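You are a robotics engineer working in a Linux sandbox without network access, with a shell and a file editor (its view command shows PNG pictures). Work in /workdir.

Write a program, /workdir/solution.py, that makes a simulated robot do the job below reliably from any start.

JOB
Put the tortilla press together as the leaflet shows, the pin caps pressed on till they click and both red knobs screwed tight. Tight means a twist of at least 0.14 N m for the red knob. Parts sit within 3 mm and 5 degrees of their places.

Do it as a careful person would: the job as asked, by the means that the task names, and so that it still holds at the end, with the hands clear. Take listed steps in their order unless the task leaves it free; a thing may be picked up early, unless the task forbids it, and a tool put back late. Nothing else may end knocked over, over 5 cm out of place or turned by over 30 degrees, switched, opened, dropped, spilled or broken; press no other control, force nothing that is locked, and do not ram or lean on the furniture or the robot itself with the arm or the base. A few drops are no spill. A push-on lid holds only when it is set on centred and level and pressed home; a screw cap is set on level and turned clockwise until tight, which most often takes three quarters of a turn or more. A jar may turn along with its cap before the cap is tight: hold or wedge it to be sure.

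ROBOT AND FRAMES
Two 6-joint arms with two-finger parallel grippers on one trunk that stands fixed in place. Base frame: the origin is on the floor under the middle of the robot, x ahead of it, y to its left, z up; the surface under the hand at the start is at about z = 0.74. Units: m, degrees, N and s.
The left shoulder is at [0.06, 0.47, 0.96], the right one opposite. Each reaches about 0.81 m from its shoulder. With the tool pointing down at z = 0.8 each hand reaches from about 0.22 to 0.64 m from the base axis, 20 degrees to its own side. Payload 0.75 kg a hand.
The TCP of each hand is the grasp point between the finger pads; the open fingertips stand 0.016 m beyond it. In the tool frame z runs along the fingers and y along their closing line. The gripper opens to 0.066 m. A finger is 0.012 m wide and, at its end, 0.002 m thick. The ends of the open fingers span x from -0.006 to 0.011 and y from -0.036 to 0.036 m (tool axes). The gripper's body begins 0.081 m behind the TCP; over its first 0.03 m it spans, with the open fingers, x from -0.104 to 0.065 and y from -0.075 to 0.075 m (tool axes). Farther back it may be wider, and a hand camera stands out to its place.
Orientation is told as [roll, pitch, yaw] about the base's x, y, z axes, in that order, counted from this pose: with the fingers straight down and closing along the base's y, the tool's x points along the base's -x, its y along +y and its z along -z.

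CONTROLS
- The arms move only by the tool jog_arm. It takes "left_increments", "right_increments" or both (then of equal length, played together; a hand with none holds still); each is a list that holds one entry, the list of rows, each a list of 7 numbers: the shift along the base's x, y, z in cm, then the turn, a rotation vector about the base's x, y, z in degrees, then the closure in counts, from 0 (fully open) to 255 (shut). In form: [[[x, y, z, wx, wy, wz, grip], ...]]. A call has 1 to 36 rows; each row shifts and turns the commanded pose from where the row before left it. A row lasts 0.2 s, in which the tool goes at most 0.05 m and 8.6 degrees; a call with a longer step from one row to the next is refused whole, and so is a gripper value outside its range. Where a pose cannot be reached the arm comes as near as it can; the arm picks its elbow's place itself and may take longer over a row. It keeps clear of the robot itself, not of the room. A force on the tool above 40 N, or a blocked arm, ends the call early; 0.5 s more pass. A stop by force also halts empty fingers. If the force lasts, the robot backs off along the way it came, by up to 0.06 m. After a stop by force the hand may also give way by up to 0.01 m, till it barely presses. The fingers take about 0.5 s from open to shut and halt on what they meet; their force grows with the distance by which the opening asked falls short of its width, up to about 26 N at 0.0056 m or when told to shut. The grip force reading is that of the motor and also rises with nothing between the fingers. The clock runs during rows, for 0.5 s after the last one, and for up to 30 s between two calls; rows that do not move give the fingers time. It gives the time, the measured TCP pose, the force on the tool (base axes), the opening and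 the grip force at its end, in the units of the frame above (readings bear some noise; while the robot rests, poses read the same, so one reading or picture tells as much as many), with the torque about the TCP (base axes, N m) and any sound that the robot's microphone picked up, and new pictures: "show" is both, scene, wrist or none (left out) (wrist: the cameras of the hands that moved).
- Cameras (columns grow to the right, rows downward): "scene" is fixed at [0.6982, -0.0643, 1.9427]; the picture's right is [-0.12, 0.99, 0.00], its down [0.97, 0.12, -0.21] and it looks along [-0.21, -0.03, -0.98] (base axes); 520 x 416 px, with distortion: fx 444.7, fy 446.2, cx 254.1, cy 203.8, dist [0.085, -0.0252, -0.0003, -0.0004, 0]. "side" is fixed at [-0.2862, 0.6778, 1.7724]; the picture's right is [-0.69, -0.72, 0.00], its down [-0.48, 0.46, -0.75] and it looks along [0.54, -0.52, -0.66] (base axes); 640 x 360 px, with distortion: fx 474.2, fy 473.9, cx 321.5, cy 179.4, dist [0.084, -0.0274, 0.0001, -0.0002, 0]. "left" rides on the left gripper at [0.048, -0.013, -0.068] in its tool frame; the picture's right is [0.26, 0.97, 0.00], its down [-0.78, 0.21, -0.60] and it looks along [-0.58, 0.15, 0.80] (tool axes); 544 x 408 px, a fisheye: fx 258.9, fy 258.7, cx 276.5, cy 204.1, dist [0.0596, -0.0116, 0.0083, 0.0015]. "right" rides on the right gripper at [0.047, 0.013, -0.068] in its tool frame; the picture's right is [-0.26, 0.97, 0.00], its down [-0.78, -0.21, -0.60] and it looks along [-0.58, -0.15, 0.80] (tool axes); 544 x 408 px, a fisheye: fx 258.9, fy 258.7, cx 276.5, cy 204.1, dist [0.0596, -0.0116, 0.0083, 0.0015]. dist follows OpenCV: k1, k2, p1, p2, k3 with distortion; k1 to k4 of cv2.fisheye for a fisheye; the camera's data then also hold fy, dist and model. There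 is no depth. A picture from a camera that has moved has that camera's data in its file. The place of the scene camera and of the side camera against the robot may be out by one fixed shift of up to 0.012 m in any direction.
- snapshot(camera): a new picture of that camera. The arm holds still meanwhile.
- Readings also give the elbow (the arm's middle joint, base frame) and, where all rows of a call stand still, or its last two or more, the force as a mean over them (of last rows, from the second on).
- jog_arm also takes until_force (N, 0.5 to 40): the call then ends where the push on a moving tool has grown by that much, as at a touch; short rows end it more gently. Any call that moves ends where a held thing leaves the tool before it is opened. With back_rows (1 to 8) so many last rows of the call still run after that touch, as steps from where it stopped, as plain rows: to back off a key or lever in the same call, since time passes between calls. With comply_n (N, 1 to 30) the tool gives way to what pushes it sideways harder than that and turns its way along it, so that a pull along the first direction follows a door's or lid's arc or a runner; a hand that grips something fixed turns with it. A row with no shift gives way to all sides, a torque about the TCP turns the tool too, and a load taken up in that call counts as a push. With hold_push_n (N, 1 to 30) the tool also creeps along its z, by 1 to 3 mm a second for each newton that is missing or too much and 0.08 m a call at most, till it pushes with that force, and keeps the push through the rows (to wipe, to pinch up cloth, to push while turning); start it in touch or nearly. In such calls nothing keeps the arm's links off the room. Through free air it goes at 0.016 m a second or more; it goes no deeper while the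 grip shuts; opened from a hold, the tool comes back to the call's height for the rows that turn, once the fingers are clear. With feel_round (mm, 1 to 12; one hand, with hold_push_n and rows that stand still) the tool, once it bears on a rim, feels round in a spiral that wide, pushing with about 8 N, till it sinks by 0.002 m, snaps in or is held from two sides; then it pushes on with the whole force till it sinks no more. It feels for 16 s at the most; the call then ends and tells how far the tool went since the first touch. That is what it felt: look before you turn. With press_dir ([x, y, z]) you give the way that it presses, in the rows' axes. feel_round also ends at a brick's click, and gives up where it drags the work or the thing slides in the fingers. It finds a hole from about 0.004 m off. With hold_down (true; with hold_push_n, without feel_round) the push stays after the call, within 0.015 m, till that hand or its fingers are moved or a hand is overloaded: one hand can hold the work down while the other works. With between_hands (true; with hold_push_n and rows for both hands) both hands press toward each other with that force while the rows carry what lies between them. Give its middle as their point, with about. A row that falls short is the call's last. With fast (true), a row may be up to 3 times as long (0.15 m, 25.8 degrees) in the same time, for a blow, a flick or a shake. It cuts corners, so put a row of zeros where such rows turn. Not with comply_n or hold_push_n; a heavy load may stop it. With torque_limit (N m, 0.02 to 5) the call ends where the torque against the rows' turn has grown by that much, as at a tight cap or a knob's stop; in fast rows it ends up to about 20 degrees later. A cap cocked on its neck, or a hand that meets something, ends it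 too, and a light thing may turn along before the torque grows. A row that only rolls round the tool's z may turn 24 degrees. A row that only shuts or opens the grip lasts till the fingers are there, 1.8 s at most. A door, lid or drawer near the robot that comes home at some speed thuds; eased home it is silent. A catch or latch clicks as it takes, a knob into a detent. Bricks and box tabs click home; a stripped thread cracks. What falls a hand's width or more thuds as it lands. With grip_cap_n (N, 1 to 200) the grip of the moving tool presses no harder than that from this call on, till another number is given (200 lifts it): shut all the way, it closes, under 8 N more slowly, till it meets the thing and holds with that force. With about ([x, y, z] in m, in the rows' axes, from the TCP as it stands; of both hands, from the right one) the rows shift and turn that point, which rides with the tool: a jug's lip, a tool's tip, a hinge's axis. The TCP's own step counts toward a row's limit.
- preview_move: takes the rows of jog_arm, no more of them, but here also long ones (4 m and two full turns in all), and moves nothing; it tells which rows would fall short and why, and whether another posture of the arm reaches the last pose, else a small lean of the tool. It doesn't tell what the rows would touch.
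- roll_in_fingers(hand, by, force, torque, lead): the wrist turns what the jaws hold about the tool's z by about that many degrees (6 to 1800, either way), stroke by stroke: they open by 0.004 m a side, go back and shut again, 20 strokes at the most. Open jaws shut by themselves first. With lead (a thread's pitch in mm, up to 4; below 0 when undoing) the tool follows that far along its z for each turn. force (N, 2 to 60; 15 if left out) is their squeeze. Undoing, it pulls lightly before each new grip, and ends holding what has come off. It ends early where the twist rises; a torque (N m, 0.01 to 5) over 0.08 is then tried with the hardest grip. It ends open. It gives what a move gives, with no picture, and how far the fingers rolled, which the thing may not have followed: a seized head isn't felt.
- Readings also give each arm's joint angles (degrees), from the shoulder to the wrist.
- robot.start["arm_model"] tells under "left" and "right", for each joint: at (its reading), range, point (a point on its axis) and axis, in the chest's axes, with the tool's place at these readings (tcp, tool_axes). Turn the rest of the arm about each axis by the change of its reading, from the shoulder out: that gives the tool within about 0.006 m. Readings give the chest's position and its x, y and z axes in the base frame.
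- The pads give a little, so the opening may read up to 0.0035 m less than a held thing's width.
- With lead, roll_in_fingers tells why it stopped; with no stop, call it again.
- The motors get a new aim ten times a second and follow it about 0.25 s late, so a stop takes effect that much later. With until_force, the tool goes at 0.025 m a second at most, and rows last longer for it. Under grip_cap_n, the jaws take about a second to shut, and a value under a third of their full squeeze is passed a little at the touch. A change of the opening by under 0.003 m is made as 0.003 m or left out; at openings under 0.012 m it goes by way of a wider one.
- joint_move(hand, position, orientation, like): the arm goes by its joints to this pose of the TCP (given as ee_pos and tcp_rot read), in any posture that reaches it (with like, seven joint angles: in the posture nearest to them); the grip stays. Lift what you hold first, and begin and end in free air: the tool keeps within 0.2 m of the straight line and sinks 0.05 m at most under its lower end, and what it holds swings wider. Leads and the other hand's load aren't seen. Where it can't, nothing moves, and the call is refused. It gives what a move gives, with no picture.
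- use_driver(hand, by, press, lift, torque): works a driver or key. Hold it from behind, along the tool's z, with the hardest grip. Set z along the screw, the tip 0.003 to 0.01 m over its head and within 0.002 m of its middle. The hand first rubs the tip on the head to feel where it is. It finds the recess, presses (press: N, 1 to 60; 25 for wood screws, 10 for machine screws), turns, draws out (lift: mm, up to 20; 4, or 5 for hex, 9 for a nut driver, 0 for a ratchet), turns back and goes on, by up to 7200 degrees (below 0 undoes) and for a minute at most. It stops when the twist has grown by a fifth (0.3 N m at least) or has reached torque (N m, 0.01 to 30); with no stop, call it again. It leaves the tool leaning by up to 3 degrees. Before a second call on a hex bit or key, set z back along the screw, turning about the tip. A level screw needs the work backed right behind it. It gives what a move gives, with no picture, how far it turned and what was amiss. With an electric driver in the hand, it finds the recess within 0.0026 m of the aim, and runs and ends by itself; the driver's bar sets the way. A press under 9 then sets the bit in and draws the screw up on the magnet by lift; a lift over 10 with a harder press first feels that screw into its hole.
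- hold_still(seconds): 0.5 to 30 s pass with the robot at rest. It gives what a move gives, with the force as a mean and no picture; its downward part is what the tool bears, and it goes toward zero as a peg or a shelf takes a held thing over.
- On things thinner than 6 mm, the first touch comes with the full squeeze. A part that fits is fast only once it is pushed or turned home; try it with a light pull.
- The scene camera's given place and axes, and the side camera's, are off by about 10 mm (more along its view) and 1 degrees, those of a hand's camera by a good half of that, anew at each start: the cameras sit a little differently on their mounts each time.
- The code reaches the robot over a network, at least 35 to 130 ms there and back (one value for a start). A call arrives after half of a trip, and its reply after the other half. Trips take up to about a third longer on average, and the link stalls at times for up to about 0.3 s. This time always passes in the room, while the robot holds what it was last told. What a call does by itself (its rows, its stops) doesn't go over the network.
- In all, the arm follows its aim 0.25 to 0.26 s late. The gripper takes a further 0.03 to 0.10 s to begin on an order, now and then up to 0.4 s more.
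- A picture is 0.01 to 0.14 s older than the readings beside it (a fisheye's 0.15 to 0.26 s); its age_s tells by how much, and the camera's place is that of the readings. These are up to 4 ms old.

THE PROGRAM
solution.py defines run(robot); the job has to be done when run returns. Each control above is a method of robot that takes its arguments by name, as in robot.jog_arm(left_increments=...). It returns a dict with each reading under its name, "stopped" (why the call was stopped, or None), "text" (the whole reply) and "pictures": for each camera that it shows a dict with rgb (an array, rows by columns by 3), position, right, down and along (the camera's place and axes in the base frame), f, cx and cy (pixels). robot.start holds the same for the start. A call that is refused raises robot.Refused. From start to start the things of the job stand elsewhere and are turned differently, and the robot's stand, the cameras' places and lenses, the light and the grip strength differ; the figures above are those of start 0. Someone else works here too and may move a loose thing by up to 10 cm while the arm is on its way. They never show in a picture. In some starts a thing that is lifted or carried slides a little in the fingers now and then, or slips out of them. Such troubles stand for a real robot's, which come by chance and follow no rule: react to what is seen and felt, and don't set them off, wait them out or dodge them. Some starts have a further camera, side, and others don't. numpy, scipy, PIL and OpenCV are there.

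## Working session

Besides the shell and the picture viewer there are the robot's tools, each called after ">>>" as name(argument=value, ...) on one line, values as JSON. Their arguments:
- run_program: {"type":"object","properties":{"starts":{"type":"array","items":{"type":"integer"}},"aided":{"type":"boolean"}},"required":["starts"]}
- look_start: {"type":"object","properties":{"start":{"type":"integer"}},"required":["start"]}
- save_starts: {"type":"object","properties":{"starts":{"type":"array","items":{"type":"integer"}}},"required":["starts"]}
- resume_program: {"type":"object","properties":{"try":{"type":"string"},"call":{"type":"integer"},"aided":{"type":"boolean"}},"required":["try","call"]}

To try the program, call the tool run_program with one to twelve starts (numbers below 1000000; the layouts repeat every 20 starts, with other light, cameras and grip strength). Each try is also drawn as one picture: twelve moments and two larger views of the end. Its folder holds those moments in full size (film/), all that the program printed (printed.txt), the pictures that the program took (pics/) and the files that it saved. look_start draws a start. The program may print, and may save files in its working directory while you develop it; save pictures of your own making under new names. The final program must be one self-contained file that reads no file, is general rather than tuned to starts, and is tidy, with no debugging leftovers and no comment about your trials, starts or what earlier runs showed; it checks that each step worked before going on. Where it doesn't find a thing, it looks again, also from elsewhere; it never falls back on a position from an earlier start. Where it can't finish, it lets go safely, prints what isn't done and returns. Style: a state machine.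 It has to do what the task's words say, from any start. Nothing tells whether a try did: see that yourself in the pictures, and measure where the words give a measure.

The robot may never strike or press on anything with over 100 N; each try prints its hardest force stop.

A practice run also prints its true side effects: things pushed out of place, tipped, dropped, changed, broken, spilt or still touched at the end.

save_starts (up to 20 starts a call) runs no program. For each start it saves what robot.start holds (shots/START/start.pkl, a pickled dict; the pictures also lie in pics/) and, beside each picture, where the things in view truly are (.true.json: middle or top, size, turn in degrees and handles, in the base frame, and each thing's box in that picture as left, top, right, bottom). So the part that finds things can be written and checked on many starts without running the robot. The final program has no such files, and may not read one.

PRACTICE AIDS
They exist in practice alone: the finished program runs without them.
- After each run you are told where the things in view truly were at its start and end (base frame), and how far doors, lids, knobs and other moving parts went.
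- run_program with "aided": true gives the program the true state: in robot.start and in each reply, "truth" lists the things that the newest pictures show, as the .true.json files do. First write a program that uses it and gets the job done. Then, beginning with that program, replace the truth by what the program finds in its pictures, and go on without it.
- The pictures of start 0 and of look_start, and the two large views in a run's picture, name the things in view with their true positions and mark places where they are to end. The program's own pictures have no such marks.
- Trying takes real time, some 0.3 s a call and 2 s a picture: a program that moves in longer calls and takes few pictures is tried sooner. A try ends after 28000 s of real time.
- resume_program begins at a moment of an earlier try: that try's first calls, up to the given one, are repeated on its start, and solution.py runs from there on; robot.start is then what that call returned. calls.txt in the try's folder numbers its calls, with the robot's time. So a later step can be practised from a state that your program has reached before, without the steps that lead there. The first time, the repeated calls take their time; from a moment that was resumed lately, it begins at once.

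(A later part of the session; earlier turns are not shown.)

```bash
cd /workdir && wc -l src/*.py && cat src/f_motion.py
```

```text
   178 src/a_geom.py
   224 src/b_shapes.py
   271 src/c_vision.py
   297 src/d_world.py
    91 src/dev_log.py
   239 src/e_search.py
   337 src/f_motion.py
   345 src/g_plan.py
   235 src/h_skills.py
   411 src/i_mount.py
   319 src/j_job.py
  2947 total
# ---------------------------------------------------------------- moving the arms

FULL_OPENING = 0.066
CONTACT = np.array([0.002, 0.0, 0.010])
WALL_X, WALL_Y = 0.93, -0.625


class Trouble(Exception):
    """A step didn't work; the state machine takes stock and tries again."""


def finger_points():
    points = []
    for z in (16, 11, 5, -2, -10, -19, -29, -40, -50, -62, -75):
        back = 16 - z
        low, high = max(-3 - 0.36 * back, -27), min(7.5 + 0.25 * back, 21) + 7 * (-56 < z < -38)
        points += itertools.product(np.linspace(low, high, 3), (0.07 * max(-z, 0), min(2.3 + 0.4 * back, 27)), [z])
    return np.array(points) / 1000


FINGER_POINTS = finger_points()
BODY_BALLS = np.array([(x, y, -89, 18) for x in (-9, 7) for y in range(-63, 64, 18)]
                      + [(-8, 0, z, 36) for z in range(-115, -210, -30)]
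                      + [(x, y, -81, 18) for x in (32, 51) for y in (-12, 12)]
                      + [(x, y, z, 24) for x, z in ((-88, -113), (-82, -124), (-55, -122)) for y in (-12, 12)]) / 1000


def gripper_balls(opening):
    fingers = np.vstack([(FINGER_POINTS + Y * opening / 2) * (1, side, 1) for side in (1, -1)])
    return np.vstack([np.c_[fingers, np.zeros(len(fingers))], BODY_BALLS])


def carried(T, points):
    """Points in each of an array of frames."""
    return points @ T[..., :3, :3].swapaxes(-1, -2) + T[..., None, :3, 3]


class Obstacles:
    """Everything that one arm has to keep clear of."""

    def __init__(self, world, side, ignore=(), other_arm=True, extra=(), only=None):
        self.chain, other, self.walled = world.chains[side], SIDES[side == "left"], only is None
        hands = [world.hands[s] for s in ([side] if other_arm else SIDES)]
        parts = [only] if only else [p for p in world.parts if p.known and p.parent not in hands and p not in ignore]
        self.solids = [(p.shape if p.parent else BERTHS.get(p.kind, p.shape), p.pose()) for p in parts]
        self.solids += list(extra) + world.arm_shapes(other) * other_arm + ROOM * self.walled

    def of_points(self, points, radii=0.0, table=True):
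        """Least clearance, up to 5 cm, in each row of an array of points."""
        gap = np.full(points.shape[:2], 0.09)
        if self.walled:
            gap = np.minimum(np.minimum(WALL_X - points[..., 0], points[..., 1] - WALL_Y), gap)
        if table:
            gap = np.minimum(gap, points[..., 2] - TABLE)
        low, high = points.min((0, 1)), points.max((0, 1))
        for shape, T in self.solids:
            centre, reach = apply(T, shape.bound[:3]), shape.bound[3] + 0.07
            if norm(centre - np.clip(centre, low, high)) < reach:
                apart = points - centre
                near = np.einsum("nmk,nmk->nm", apart, apart) < reach ** 2
                gap[near] = np.minimum(gap[near], shape.distance((points[near] - T[:3, 3]) @ T[:3, :3]))
        return np.minimum((gap - radii).min(1), 0.05)

    def of_arm(self, q, opening, load=None, table=True):
        """Clearance of the arm in each of the postures, with the points of a load in the tool's frame."""
        T, elbow, wrist = self.chain.links(q)
        balls = gripper_balls(opening)
        if load is not None:
            balls = np.vstack([balls, np.c_[load, np.zeros(len(load))]])
        forearm = wrist[:, None] + np.linspace(0.12, 1, 7)[:, None] * (elbow - wrist)[:, None]
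        radii = np.r_[balls[:, 3], [0.036] * 6, 0.06]
        return self.of_points(np.hstack([carried(T, balls[:, :3]), forearm]), radii, table)


def eased(count):
    return (1 - np.cos(np.linspace(0, math.pi, count + 1)[1:])) / 2


class Arm:
    """Moves one arm in joint space, making up for the sag and the friction of its joints."""

    def __init__(self, rig, side):
        self.rig, self.world, self.side = rig, rig.world, side
        self.chain, self.node, self.flange = (d[side] for d in (rig.world.chains, rig.world.hands, rig.world.flanges))
        self.sign = 1 if side == "left" else -1
        self.opening, self.held, self.grasp, self.least_width = FULL_OPENING, None, None, 0.0
        self.home = frame((0.28, 0.4 * self.sign, 0.99), tool_axes(-10 * self.sign, 10))
        self.restart()

    def restart(self, aim=None):
        """The robot has set the commanded pose anew: to this posture, or to about where the arm is."""
        self.aim, self.play, self.strain = self.flange.q if aim is None else aim, np.zeros(6), np.zeros(6)
        self.trim, self.cover = np.zeros((6, 2)), np.tile(np.diag(np.radians([0.2, 0.08]) ** 2), (6, 1, 1))
        self.unsettle(0.5 if aim is None else 0.1)
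        self.take_stock()

    def unsettle(self, degrees):
        self.cover[:, 0, 0] += np.radians(degrees) ** 2

    def droop(self, q):
        sag, band = self.chain.droop(q)
        return sag + self.trim[:, 0], np.clip(band + self.trim[:, 1], 0.4 * band, 1.7 * band)

    def take_stock(self, free=True):
        """Go on from where the arm has got to. In free air, what a moved joint falls short by tells its sag and its
        friction."""
        self.meant = self.flange.q
        sag, band = self.droop(self.meant)
        miss = self.meant - self.aim - sag + band * self.play
        for j in np.flatnonzero((np.abs(self.play) > 0.99) & (np.abs(miss).max() < 0.06) & free):
            h, cover = np.array([1, -self.play[j]]), self.cover[j] + np.diag(np.radians([0.03, 0.015]) ** 2)
            gain = cover @ h / (h @ cover @ h + math.radians(0.08 if j < 3 else 0.12) ** 2)
            self.trim[j] += gain * miss[j]
            self.cover[j] = cover - np.outer(gain, h @ cover)
        sag, band = self.droop(self.meant)
        self.play = np.clip((self.aim - self.meant + sag) / band, -0.98, 0.98)
        self.strain = (self.aim - self.meant + sag - band * self.play) * (not free)

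    def pose(self):
        return self.node.pose()

    def posture(self):
        return self.world.posture(self.side)

    def intended(self):
        return self.chain.pose(self.meant + self.flange.local) @ self.node.local

    def solve(self, T):
        return self.chain.solve(T @ inv(self.node.local))

    def width(self):
        return self.world.state[self.side][1]

    def load(self):
        return apply(self.held.local, self.held.shape.points) if self.held else None

    def row(self, twist=np.zeros(6)):
        closure = round(255 * (1 - min(self.opening / FULL_OPENING, 1)))
        return [float(v) for v in np.r_[twist[:3] * 100, np.degrees(twist[3:])]] + [closure]

    def rows(self, path, force=np.zeros(3), point=CONTACT):
        """Rows that lead through these postures, and wind the joints up to push with a force at a point of the tool."""
        rows, before = [], self.strain
        for q, share in zip(np.array(path) - self.flange.local, eased(min(len(path), 4)).tolist() + [1] * len(path)):
            strain = before * (1 - share)
            if np.any(force):
                strain += share * force @ self.chain.jacobian(q, apply(self.chain.pose(q), point))[:3] / self.chain.STIFFNESS
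            self.play = np.clip(self.play + (q + strain - self.meant - self.strain) / 6e-4, -1, 1)
            sag, band = self.droop(q)
            aim = q + strain - sag + band * self.play
            aim[2] = max(aim[2], self.chain.bend + 0.1)
            twist = twist_to(self.chain.pose(self.aim), self.chain.pose(aim))
            count = math.ceil(max(norm(twist[:3]) / 0.048, norm(twist[3:]) / 0.145, 1))
            rows += [self.row(twist / count)] * count
            self.cover[:, 0, 0] += math.radians(0.15) ** 2 * np.abs(q - self.meant).max()
            self.aim, self.meant, self.strain = aim, q, strain
        return rows

    def follow(self, path, free=True):
        self.rig.play({self: self.rows(path)}, free)

    def push(self, T, force, point=CONTACT, step=0.004):
        """Move in touch with something, pushing with this force."""
        self.rig.play({self: self.rows(self.straight(T, step), force, point)}, free=False)

    def relax(self, force=np.zeros(3)):
        """Stop pressing, but for this force, so that the hand doesn't jump when it opens."""
        if np.abs(self.strain).max() > 0.002:
            self.rig.play({self: self.rows([self.posture()] * 3, force)}, free=False)

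    def roll(self, q, degrees, force=np.zeros(3), free=False):
        """Go to the posture q, but with the last joint at this angle."""
        start = self.meant + self.flange.local
        goal = np.r_[q[:5], math.radians(degrees)]
        path = np.linspace(start, goal, math.ceil(abs(goal[5] - start[5]) / 0.135 + 0.01) + 1)[1:]
        self.rig.play({self: self.rows(path, force)}, free)

    def straight(self, T, step=0.012, strict=True):
        """Postures along the straight way from where the arm is meant to be to the pose T."""
        start, posture = self.intended(), self.meant + self.flange.local
        twist = twist_to(start, T)
        count = math.ceil(max(1.5 * norm(twist[:3]) / step, norm(twist[3:]) / (6 * step), 1))
        path = self.solve(np.array([nudged(start, twist * u) for u in eased(count)]))
        smooth = np.cumprod(np.abs(np.diff(np.vstack([posture, path]), axis=0)).max(1) < 0.8).astype(bool)
        if strict and (self.chain.margin(path).min() < min(-6, self.chain.margin(posture) - 1) or not smooth.all()):
            raise Trouble(f"the {self.side} hand can't reach along its way")
        return path[smooth] if smooth.any() else posture[None]

    def line(self, T, step=0.012, free=True, strict=True):
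        self.follow(self.straight(T, step, strict), free)

    def error(self, T, point=np.zeros(3), slack=np.zeros(3)):
        """How far a point in the tool's frame is from where the pose T puts it; along `slack` it matters less."""
        miss = apply(T, point) - apply(self.pose(), point)
        return norm(miss - 0.65 * (miss @ slack) * slack) + 0.04 * norm(twist_to(self.pose(), T)[3:])

    def settle(self, T, tolerance=0.001, point=np.zeros(3), slack=np.zeros(3), tries=4):
        """Correct until a point in the tool's frame is where the pose T puts it."""
        for _ in range(tries):
            if self.error(T, point, slack) < tolerance:
                break
            if self.error(T, point) > 0.03:
                raise Trouble(f"the {self.side} hand is held up")
            self.line(T)
        note("settled", self.side, _, "%.1f" % (self.error(T, point, slack) * 1000))  #D

    def between(self, a, b):
        """Postures along the straight way in joint space, at a pace that suits the load."""
        T = self.chain.pose(np.linspace(a, b, 6))
        moves = np.array([twist_to(A, B) for A, B in zip(T, T[1:])])
        pace = 0.8 if self.held else 1.0
        size = max(norm(moves[:, :3], axis=1).max() / 0.04, norm(moves[:, 3:], axis=1).max() / 0.13) * 5
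        return a + eased(math.ceil(1.4 * max(size, np.abs(b - a).max() / 0.2) / pace) + 1)[:, None] * (b - a)

    def raised(self, q, height):
        """A posture like q with the wrist at least that high, and drawn in where it wouldn't reach."""
        T = self.chain.pose(q)
        T[2, 3] = max(T[2, 3], TABLE + height)
        wrist = T[:3, 3] - T[:3, 2] * self.chain.hand - self.chain.shoulder
        longest = math.sqrt(max(0.595 ** 2 - wrist[2] ** 2, 0.01))
        T[:2, 3] -= wrist[:2] * max(0, 1 - longest / norm(wrist[:2]))
        return np.clip(self.chain.solve(T), self.chain.LOW, self.chain.HIGH)

    def climb(self, q, count):
        """This posture and so many more, by which the hand rises straight, in a slightly slanting direction."""
        step = np.r_[self.world.rng.normal(size=2) * 0.004, 0.012]
        postures = [self.chain.solve(shifted(self.chain.pose(q), step * (k + 1))) for k in range(count)]
        return [q, *itertools.takewhile(lambda p: self.chain.margin(p) > 0 and np.abs(p - q).max() < 1, postures)]

    def route(self, goal, opening):
        """A way in joint space that keeps clear of everything, or None."""
        start, obstacles, load = self.posture(), Obstacles(self.world, self.side), self.load()
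        ends = obstacles.of_arm(np.array([start, goal]), opening, load)
        ways = [[]] + [[self.raised(start, h), self.raised(goal, h)] for h in (0.1, 0.14, 0.18, 0.22, 0.26, 0.31)]
        for k in range(50):
            height, noise = self.world.rng.uniform(0.12, 0.32), self.world.rng.normal(size=6) * 0.3
            first, last = (self.climb(q, k % 2 * 4) for q in (start, goal))
            middle = [self.raised(q, height) for q in (first[-1], (start + goal) / 2 + noise, last[-1])]
            ways.append(first + middle + last[::-1])
        for margin, vias in itertools.product((0.022, 0.008), ways):
            stops = [start, *vias, goal]
            legs = [self.between(a, b) for a, b in zip(stops, stops[1:]) if np.abs(a - b).max() > 1e-3]
            path = np.vstack([[start], *legs, [goal]])
            probe = np.vstack([path, (path[1:] + path[:-1]) / 2])
            tips = self.chain.pose(probe)[:, :3, 3]
            needed = np.min([gap - 0.001 + 0.15 * np.maximum(norm(tips - tip, axis=1) - 0.02, 0)
                             for gap, tip in zip(ends, tips[[0, len(path) - 1]])], 0)
            if np.all(obstacles.of_arm(probe, opening, load) > np.minimum(needed, margin)):
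                return path[1:]
        return None

    def try_travel(self, T, opening=None):
        """Go to the pose T by a clear way, and tell whether there is one. An empty hand takes the given opening."""
        opening = self.opening if opening is None or self.held else opening
        path = self.route(self.solve(T), max(self.width(), opening))
        if path is not None:
            self.opening = opening
            self.follow(path)
        return path is not None

    def travel(self, T, opening=None):
        if not any(self.try_travel(T, opening) for _ in range(2)):
            raise Trouble(f"no clear way for the {self.side} hand")

    def park(self):
        if self.error(self.home) > 0.03:
            self.travel(self.home, FULL_OPENING)

    def grip(self, opening, most=200):
        self.opening = opening
        self.rig.play({self: [self.row()] * 3}, free=False, grip_cap_n=most)

    def twist(self):
        """The torque on the tool about the vertical."""
        return self.rig.reply[self.side + "_wrist_torque"][2]


class Rig:
    """The link to the robot: every call's readings and pictures go into the world."""

    def __init__(self, robot):
        self.robot, self.world, self.reply = robot, World(robot.start), robot.start
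        self.arms = {s: Arm(self, s) for s in SIDES}
        self.heard, self.in_step, self.stuck = "", False, []

    def call(self, name, **arguments):
        try:
            self.reply = getattr(self.robot, name)(**arguments)
        except self.robot.Refused as refusal:
            raise Trouble(f"the robot refused {name}: {refusal}")
        self.world.set_state(self.world.read_state(self.reply))
        self.heard += str(self.reply.get("heard") or "")
        return self.reply

    def play(self, rows, free=True, **options):
        """Play rows for one arm or both."""
        count = max(len(r) for r in rows.values())
        rows = {arm: r + [arm.row()] * (count - len(r)) for arm, r in rows.items()}
        for first in range(0, count, 36):
            batch = {arm.side + "_increments": [r[first:first + 36]] for arm, r in rows.items()}
            reply = self.call("jog_arm", **batch, **options)
            stopped = reply["stopped"] or next((key for key in reply if "out of reach" in key), None)
            if stopped:
                for arm in self.arms.values():
                    arm.restart()
                self.in_step, self.stuck = False, list(rows)
                raise Trouble(stopped)
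        for arm in rows:
            arm.take_stock(free)

    def push(self, goals):
        """Move arms in touch with something: each to its pose, pushing with its force."""
        paths = {arm: list(arm.straight(T, 0.004)) for arm, (T, _) in goals.items()}
        count = max(4, *map(len, paths.values()))
        self.play({arm: arm.rows(path + path[-1:] * (count - len(path)), goals[arm][1]) for arm, path in paths.items()}, False)

    def unfold(self):
        """Bring both arms home by their joints, which also makes their commanded poses known."""
        for arm in self.arms.values():
            angles = Rotation.from_matrix(arm.home[:3, :3] @ TOOL_DOWN).as_euler("xyz", degrees=True)
            self.call("joint_move", hand=arm.side, position=arm.home[:3, 3].tolist(), orientation=angles.tolist())
            arm.restart(None if self.reply["stopped"] else arm.chain.solve(arm.home))
        self.in_step = True

    def shoot(self, *cameras):
        """New pictures, taken with the arms at rest."""
        arms = [self.arms[c] for c in cameras if c in SIDES]
        found = {}
        if arms:
            self.play({arm: [arm.row()] for arm in arms}, free=False, show="wrist")
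            found.update(self.reply["pictures"])
        for camera in cameras:
            if camera not in found:
                found.update(self.robot.snapshot(camera=camera)["pictures"])
        return [self.world.picture(camera, found[camera]) for camera in cameras]
```

```bash
cd /workdir && cat src/j_job.py
```

```text
# ---------------------------------------------------------------- the job

WORK_X, WORK_Y = 0.38, 0.0
ELBOW_ROOM = Shape([(block((-185, -125, 0), (185, 125, 200)), OTHER)])
MOST_ATTEMPTS, MOST_SETBACKS = 18, 40


def leaflet_steps(world):
    """The seats in the leaflet's order. In the base's frame the short uprights are at +x and the front is at -y."""
    (base,), (plate,), (lever,) = (world.of_kind(kind) for kind in ("base", "plate", "lever"))
    short, tall = ([Seat(f"{kind} upright", kind, base, (x, y, 0), lead=(0, 0, 15)) for y in (-SLOT_Y, SLOT_Y)]
                   for kind, x in (("short", SLOT_X), ("tall", -SLOT_X)))
    steps, knobs = short + tall, []
    for part, uprights, place, hole, stud in ((plate, short, (0, 0, 32), (110, 0, 32), PLATE_STUD),
                                              (lever, tall, (16, 0, 78), (-126, 0, 14), LEVER_STUD)):
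        bar = Seat(part.kind, part.kind, base, place, lead=hole, needs=uprights)
        x, z = uprights[0].local[0, 3] * 1000, place[2] + hole[2]
        pin = Seat(f"{part.kind}'s pin", "pin", base, (x, -42.5, z), 90, (93, 0, 0), ["left"], [bar, *uprights])
        steps += [bar, pin, Seat(f"{part.kind}'s cap", "cap", base, (x, 47, z), 90, (-9, 0, 0), ["right"], [pin])]
        knobs.append(Seat(f"{part.kind}'s knob", "knob", part, stud, needs=[bar]))
    return steps + knobs


class Job(Fitter):
    """The state machine. Each state is a method that returns the next state."""

    def __init__(self, robot):
        super().__init__(robot)
        self.seats = leaflet_steps(self.world)
        self.work, self.base_ready = flat(WORK_X, WORK_Y, 180), False
        self.seat = self.move = self.arm = None
        self.furthest = self.attempts = self.setbacks = self.final_checks = 0

    def run(self, state="survey"):
        while state != "end":
            dev_checkpoint(self, state)  #D
            try:
                state = getattr(self, state)()
            except Exception as trouble:
                print(f"Setback: {trouble}.")
                dev_trouble()  #D
                self.setbacks, self.attempts = self.setbacks + 1, self.attempts + 1
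                self.planner.whim = 2.0
                exhausted = self.setbacks > MOST_SETBACKS or self.attempts > MOST_ATTEMPTS + 3
                state = "end" if state == "give_up" else "give_up" if exhausted else "recover"
        undone = [seat.name for seat in self.seats if not seat.done]
        print("Not done: " + ", ".join(undone) + "." if undone else "The press is put together.")

    def survey(self):
        """Calibrate the arms and cameras on the base, and find all parts."""
        world, leaflet = self.world, self.world.parts[0]
        self.rig.unfold()
        pictures = self.rig.shoot("scene")
        world.doubt_calibration()
        for part in world.parts:
            part.known &= part.parent is not None or part is self.base and self.base_ready
        finder = Finder(world, pictures)
        for part, area in ((self.base, (0.2, 0.75, -0.35, 0.3)), (leaflet, TABLE_AREA)):
            T = part.pose() if part.known else finder.candidate(part.kind, area)[0]
            if T is not None:
                world.put(part, None, T, sigmas((20, 20, 0.3), (0.1, 0.1, 4)))
        finder = Finder(world, pictures + self.sweep(min(self.setbacks, 1)))
        if not self.base.known:
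            finder.find(["base"])
        finder.calibrate(self.base)
        leaflet.known = False
        finder.renew()
        finder.find_all(fallen=self.setbacks > 0)
        return "take_stock"

    def take_stock(self):
        """With the hands out of the way, see whether everything is still there, and choose what to do next."""
        self.park()
        if not self.rig.in_step:
            self.rig.unfold()
        self.look("scene")
        self.forget_missing()
        progress = self.base_ready + sum(seat.done for seat in self.seats)
        if progress > self.furthest:
            self.furthest, self.attempts, self.planner.whim = progress, 0, 0.2
        self.attempts += 1
        self.seat = seat = next((seat for seat in self.seats if not seat.done), None)
        if self.attempts > MOST_ATTEMPTS:
            return "give_up"
        if self.attempts == MOST_ATTEMPTS * 2 // 3:
            return "survey"
        if seat is None:
            return "check"
        if not all(part.known for part in self.world.parts if part.kind in ("base", seat.kind)) or self.vanished:
            return "search"
        if not self.base_ready:
            return "place_base"
        if seat.part:
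            return "regrip"
        if not all(joined.inspected for joined in seat.needs if joined.kind in ("short", "tall", "plate", "lever")):
            return "inspect"
        return "plan"

    def forget_missing(self):
        """Parts that the pictures keep speaking against count as lost."""
        fast = [seat.part for seat in self.seats if seat.fast]
        self.vanished = [p for p in self.world.parts if p.known and p not in fast and p.doubt >= (6 if p.parent else 2)]
        for part in self.vanished:
            part.known, part.parent = False, None
            for seat in self.seats:
                if seat.part is part:
                    seat.part, seat.done = None, False
        if not self.base.known and not any(seat.part for seat in self.seats):
            self.base_ready = False

    def search(self):
        note("missing", [p.kind for p in self.world.parts if not p.known])  #D
        before = self.base.pose()
        Finder(self.world, self.rig.shoot("scene") + self.sweep(1.0)).find_all(fallen=True)
        if self.base.pose()[:3, 0] @ before[:3, 0] < 0:
            self.base.local = self.base.local @ frame(R=turn(Z, 180))
        for seat, part in itertools.product(self.seats, self.planner.loose_parts()):
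            if part.kind == seat.kind == "cap" and part.parent is None and norm(seat.offset(part)) < 0.01:
                part.local = frame(part.pose()[:3, 3], seat.pose()[:3, :3])
            if part.parent is None and self.base_ready and not seat.part and seat.holds(part):
                seat.part = part
                self.world.put(part, seat.host, self.seated_pose(seat, part), seat.play, seat.play)
        return "take_stock"

    def place_base(self):
        """Bring the base to where both hands reach all round it, one end toward the robot."""
        if self.base.pose()[0, 0] > 0:
            self.base.local = self.base.local @ frame(R=turn(Z, 180))
        T = self.base.pose()
        note("base at", T[:2, 3], heading(T[:3, 0]))  #D
        if abs(T[0, 3] - WORK_X) < 0.015 and abs(T[1, 3] - WORK_Y) < 0.025 and abs(wrap(heading(T[:3, 0]), 180)) < 8:
            self.work, self.planner.reserved, self.base_ready = T, [(ELBOW_ROOM, T)], True
            return "plan"
        goals = [(flat(WORK_X + x, WORK_Y + y, yaw), 60 * abs(y)) for x in (-0.005, 0.005) for y in (-0.015, 0, 0.015) for yaw in (0, 180)]
        halfway = [(nudged(T, twist_to(T, goal) * 0.55), fee) for goal, fee in goals if angle(T, goal) < 100]
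        drag = self.planner.drag(self.base, goals) or self.planner.drag(self.base, halfway)
        if not drag:
            raise Trouble("there is no way to bring the base within reach of both hands")
        return self.start_drag(drag)

    def start_drag(self, drag):
        note("drag %.1f" % drag.cost, drag.part.kind, drag.side, drag.grasp.point, drag.poses[-1][:2, 3], [p.kind for p in drag.blockers])  #D
        self.planner.reserved = [(ELBOW_ROOM, self.work)] + [(drag.part.shape, T) for T in drag.poses]
        self.move = drag
        return self.set_aside(drag.blockers) if drag.blockers else "drag"

    def station_for(self, part):
        """Where a part has to go in the end."""
        seat = next(s for s in self.seats if s.kind == part.kind and s.part is None)
        host = self.work if seat.host is self.base else self.work @ seat.needs[0].local
        return seat.station(self.world, host)

    def set_aside(self, parts, depth=0):
        return self.start_moving([(part, self.station_for(part), self.seat) for part in parts], True, depth)

    def start_moving(self, options, aside=False, depth=0):
        """Of these (part, station, seat), choose how one part gets nearer to its station, or just out of the way:
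        by a carry, else by a drag, else by first moving what is next to it."""
        carries = [(self.planner.carry(part, station, aside=aside), seat) for part, station, seat in options]
        if any(carry for carry, _ in carries):
            self.move, self.seat = min((c for c in carries if c[0]), key=lambda c: c[0].cost)
            return "take"
        for part, station, _ in options * (depth < 2):
            drag = self.planner.haul(part, station) if part.kind in DRAG_GRASPS else None
            if drag and not (drag.blockers and aside):
                return self.start_drag(drag)
            near = [p for p in self.planner.loose_parts() if p is not part and self.planner.gap(p, part.pose()[None], part.shape) < 0.05]
            culprits = [p for p in near if self.planner.carry(part, station, [p], aside)]
            if culprits or near and self.planner.carry(part, station, near, aside):
                return self.set_aside(culprits or near, depth + 1)
        part = options[self.attempts % len(options)][0]
        self.world.loosen(part, part.play)
        arm = self.watch([apply(part.pose(), part.shape.bound[:3])], Z)
        self.look(arm.side if arm else "scene")
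        raise Trouble(f"no hand can get the {part.kind}")

    def plan(self):
        """Choose the next move toward filling the next seat, or its twin."""
        loose, options = self.planner.loose_parts(), []
        self.planner.reserved = [(ELBOW_ROOM, self.base.pose())]
        for part in loose:
            if part.kind == self.seat.kind and part.shape in LEVERS[1:]:
                return self.start_moving([(part, self.planner.tipping(part), self.seat)])
        for seat in [seat for seat in self.seats if seat.part is None and seat.name == self.seat.name]:
            way = np.array([seat.pose(out) for out in np.linspace(0, seat.depth + 0.02, 4)])
            blockers = [p for p in loose if self.planner.gap(p, way, SHAPES[seat.kind]) < 0.02]
            own = [(part, seat.station(self.world).check([part]), seat) for part in loose if part.kind == seat.kind]
            if all(station.mounting().min() >= NEVER for _, station, _ in own):
                near = sorted(loose, key=lambda p: norm((p.pose() - way[-1])[:2, 3]))[:4]
                blockers += [p for k, p in enumerate(near) if seat.station(self.world).check(near[:k + 1]).mounting().min() < NEVER][:1]
            if blockers:
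                return self.set_aside(blockers)
            options += own
        return self.start_moving(options)

    def drag(self):
        self.slide(self.move)
        return "take_stock"

    def take(self):
        carry, self.arm = self.move, self.arms[self.move.side]
        if carry.part.kind == "cap" and carry.part.certainty < 0.3:
            return "peer"
        self.pick_up(self.arm, carry.part, carry.grasp, carry.taken)
        if not carry.mounts:
            self.put_down(self.arm, carry.way)
        elif carry.part.shape in LEVERS[1:]:
            self.tip_over(self.arm, carry.way)
        else:
            self.bring(self.arm, carry.way[-1])
            return "fit"
        return "take_stock"

    def peer(self):
        """Only a cap's end faces tell which is the open one: look at them."""
        cap = self.move.part
        for side in (1, -1, 1):
            arm = self.watch([cap.pose()[:3, 3]], cap.pose()[:3, 0] * side + Z * 0.6, distance=0.13)
            self.look(arm.side if arm else "scene")
            note("peer", cap.certainty)  #D
            if cap.certainty >= 0.3:
                break
        cap.certainty = max(cap.certainty, 0.3)
        return "take_stock"

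    def regrip(self):
        """Take hold again of a part that isn't quite home."""
        side, grasp, taken = self.planner.hold(self.seat.part, self.seat.sides)
        self.arm = self.arms[side]
        self.grab(self.arm, self.seat.part, grasp, taken)
        return "fit"

    def fit(self):
        fit = {"short": self.fit_upright, "tall": self.fit_upright, "plate": self.fit_bar, "lever": self.fit_bar,
               "pin": self.fit_pin, "cap": self.fit_cap, "knob": self.fit_knob}[self.seat.kind]
        self.seat.done = fit(self.arm, self.seat)
        self.seat.inspected = self.seat.done and self.seat.kind in ("plate", "lever")
        return "take_stock"

    def examine(self, seats, target):
        """Look closely at mounted parts with both hands' cameras."""
        for seat in seats:
            self.world.loosen(seat.part, seat.play * 0.6)
        arms = [arm for arm in self.arms.values() if self.watch([target], Z * 1.2 + Y * arm.sign, [arm])]
        for _ in range(2):
            self.look(*[arm.side for arm in arms] or ["scene"])
        for seat in seats:  #D
            note("examined", seat.name, dev_pose(seat, seat.part))  #D

    def inspect(self):
        """Nothing holds the parts in their seats before they are pinned: see that they haven't shifted."""
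        seats = [seat for seat in self.seat.needs if not seat.inspected]
        self.examine(seats, np.mean([apply(seat.pose(), seat.lead) for seat in seats], 0) + Z * 0.02)
        for seat in seats:
            seat.done = seat.inspected = seat.astray(seat.lead) < (0.002 if seat.needs else 0.0017)
        return "take_stock"

    def check(self):
        """Measure the finished press. A hinged group that has shifted is put right by its knob."""
        self.final_checks += 1
        for knob in self.seats[-2:]:
            bar = knob.needs[0]
            group = [bar, *bar.needs] + [seat for seat in self.seats if seat.name.startswith(bar.name + "'s")]
            self.examine(group, apply(bar.pose(), bar.lead * 0.8))
            self.park()
            worst = max(knob.host_risen(), *(seat.astray(seat.part.shape.bound[:3]) for seat in (bar, *bar.needs)))
            knob.done = worst < (0.002 if self.final_checks < 3 else 0.003)
        return "take_stock" if self.final_checks < 4 and not all(seat.done for seat in self.seats) else "end"

    def recover(self):
        """Free the hands: what they hold stays in its seat if it is far enough in, and is put down if not."""
        for arm in self.arms.values():
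            part = arm.held
            if part and arm.width() < arm.least_width:
                arm.held, part.known, part.parent = None, False, None
            elif part:
                self.free_hand(arm, next((seat for seat in self.seats if seat.part is part), self.seat))
                continue
            if Obstacles(self.world, arm.side).of_arm(arm.posture()[None], arm.width())[0] < 0.02:
                self.let_go(arm, arm.width() + 0.012)
        for seat in self.seats:
            if seat.part and seat.part.parent is not seat.host:
                seat.part, seat.done = None, False
        return "take_stock"

    def free_hand(self, arm, seat):
        part = arm.held
        T = part.pose()
        if seat.holds(part) or part.kind == "pin" and seat.part is part and seat.out(part) < seat.stays:
            return self.leave(arm, seat)
        if part.kind == "plate" and T[2, 3] < TABLE + 0.015:
            return self.stand(arm, flat(T[0, 3], T[1, 3], heading(T[:3, 0])))
        if seat.kind == part.kind and seat.out(part) < seat.depth and seat.aside(part) < 0.01:
            if not self.draw_out(arm, seat):
                return self.leave(arm, seat)
        if seat.part is part:
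            seat.part, seat.done = None, False
        if not self.other(arm).held:
            self.other(arm).park()
        return self.put_down(arm, self.planner.way_down(arm))

    def give_up(self):
        """Let go of whatever is still held, as low as it can be brought, and draw the hands back."""
        for arm in self.arms.values():
            if arm.held:
                drop = apply(arm.held.pose(), arm.held.shape.points)[:, 2].min() - TABLE
                below = Obstacles(self.world, arm.side, other_arm=False)
                steps = np.array([arm.solve(lifted(arm.pose(), -d)) for d in np.linspace(0, drop, 30)])
                clear = np.cumprod(below.of_arm(steps, arm.width(), arm.load()) > 0.001).astype(bool)
                arm.follow(steps[clear] if clear.any() else steps[:1])
                arm.held.known, arm.held = False, None
                self.let_go(arm, FULL_OPENING)
        self.park()
        return "end"


def run(robot):
    return dev_run(robot)  #D
    Job(robot).run()
```

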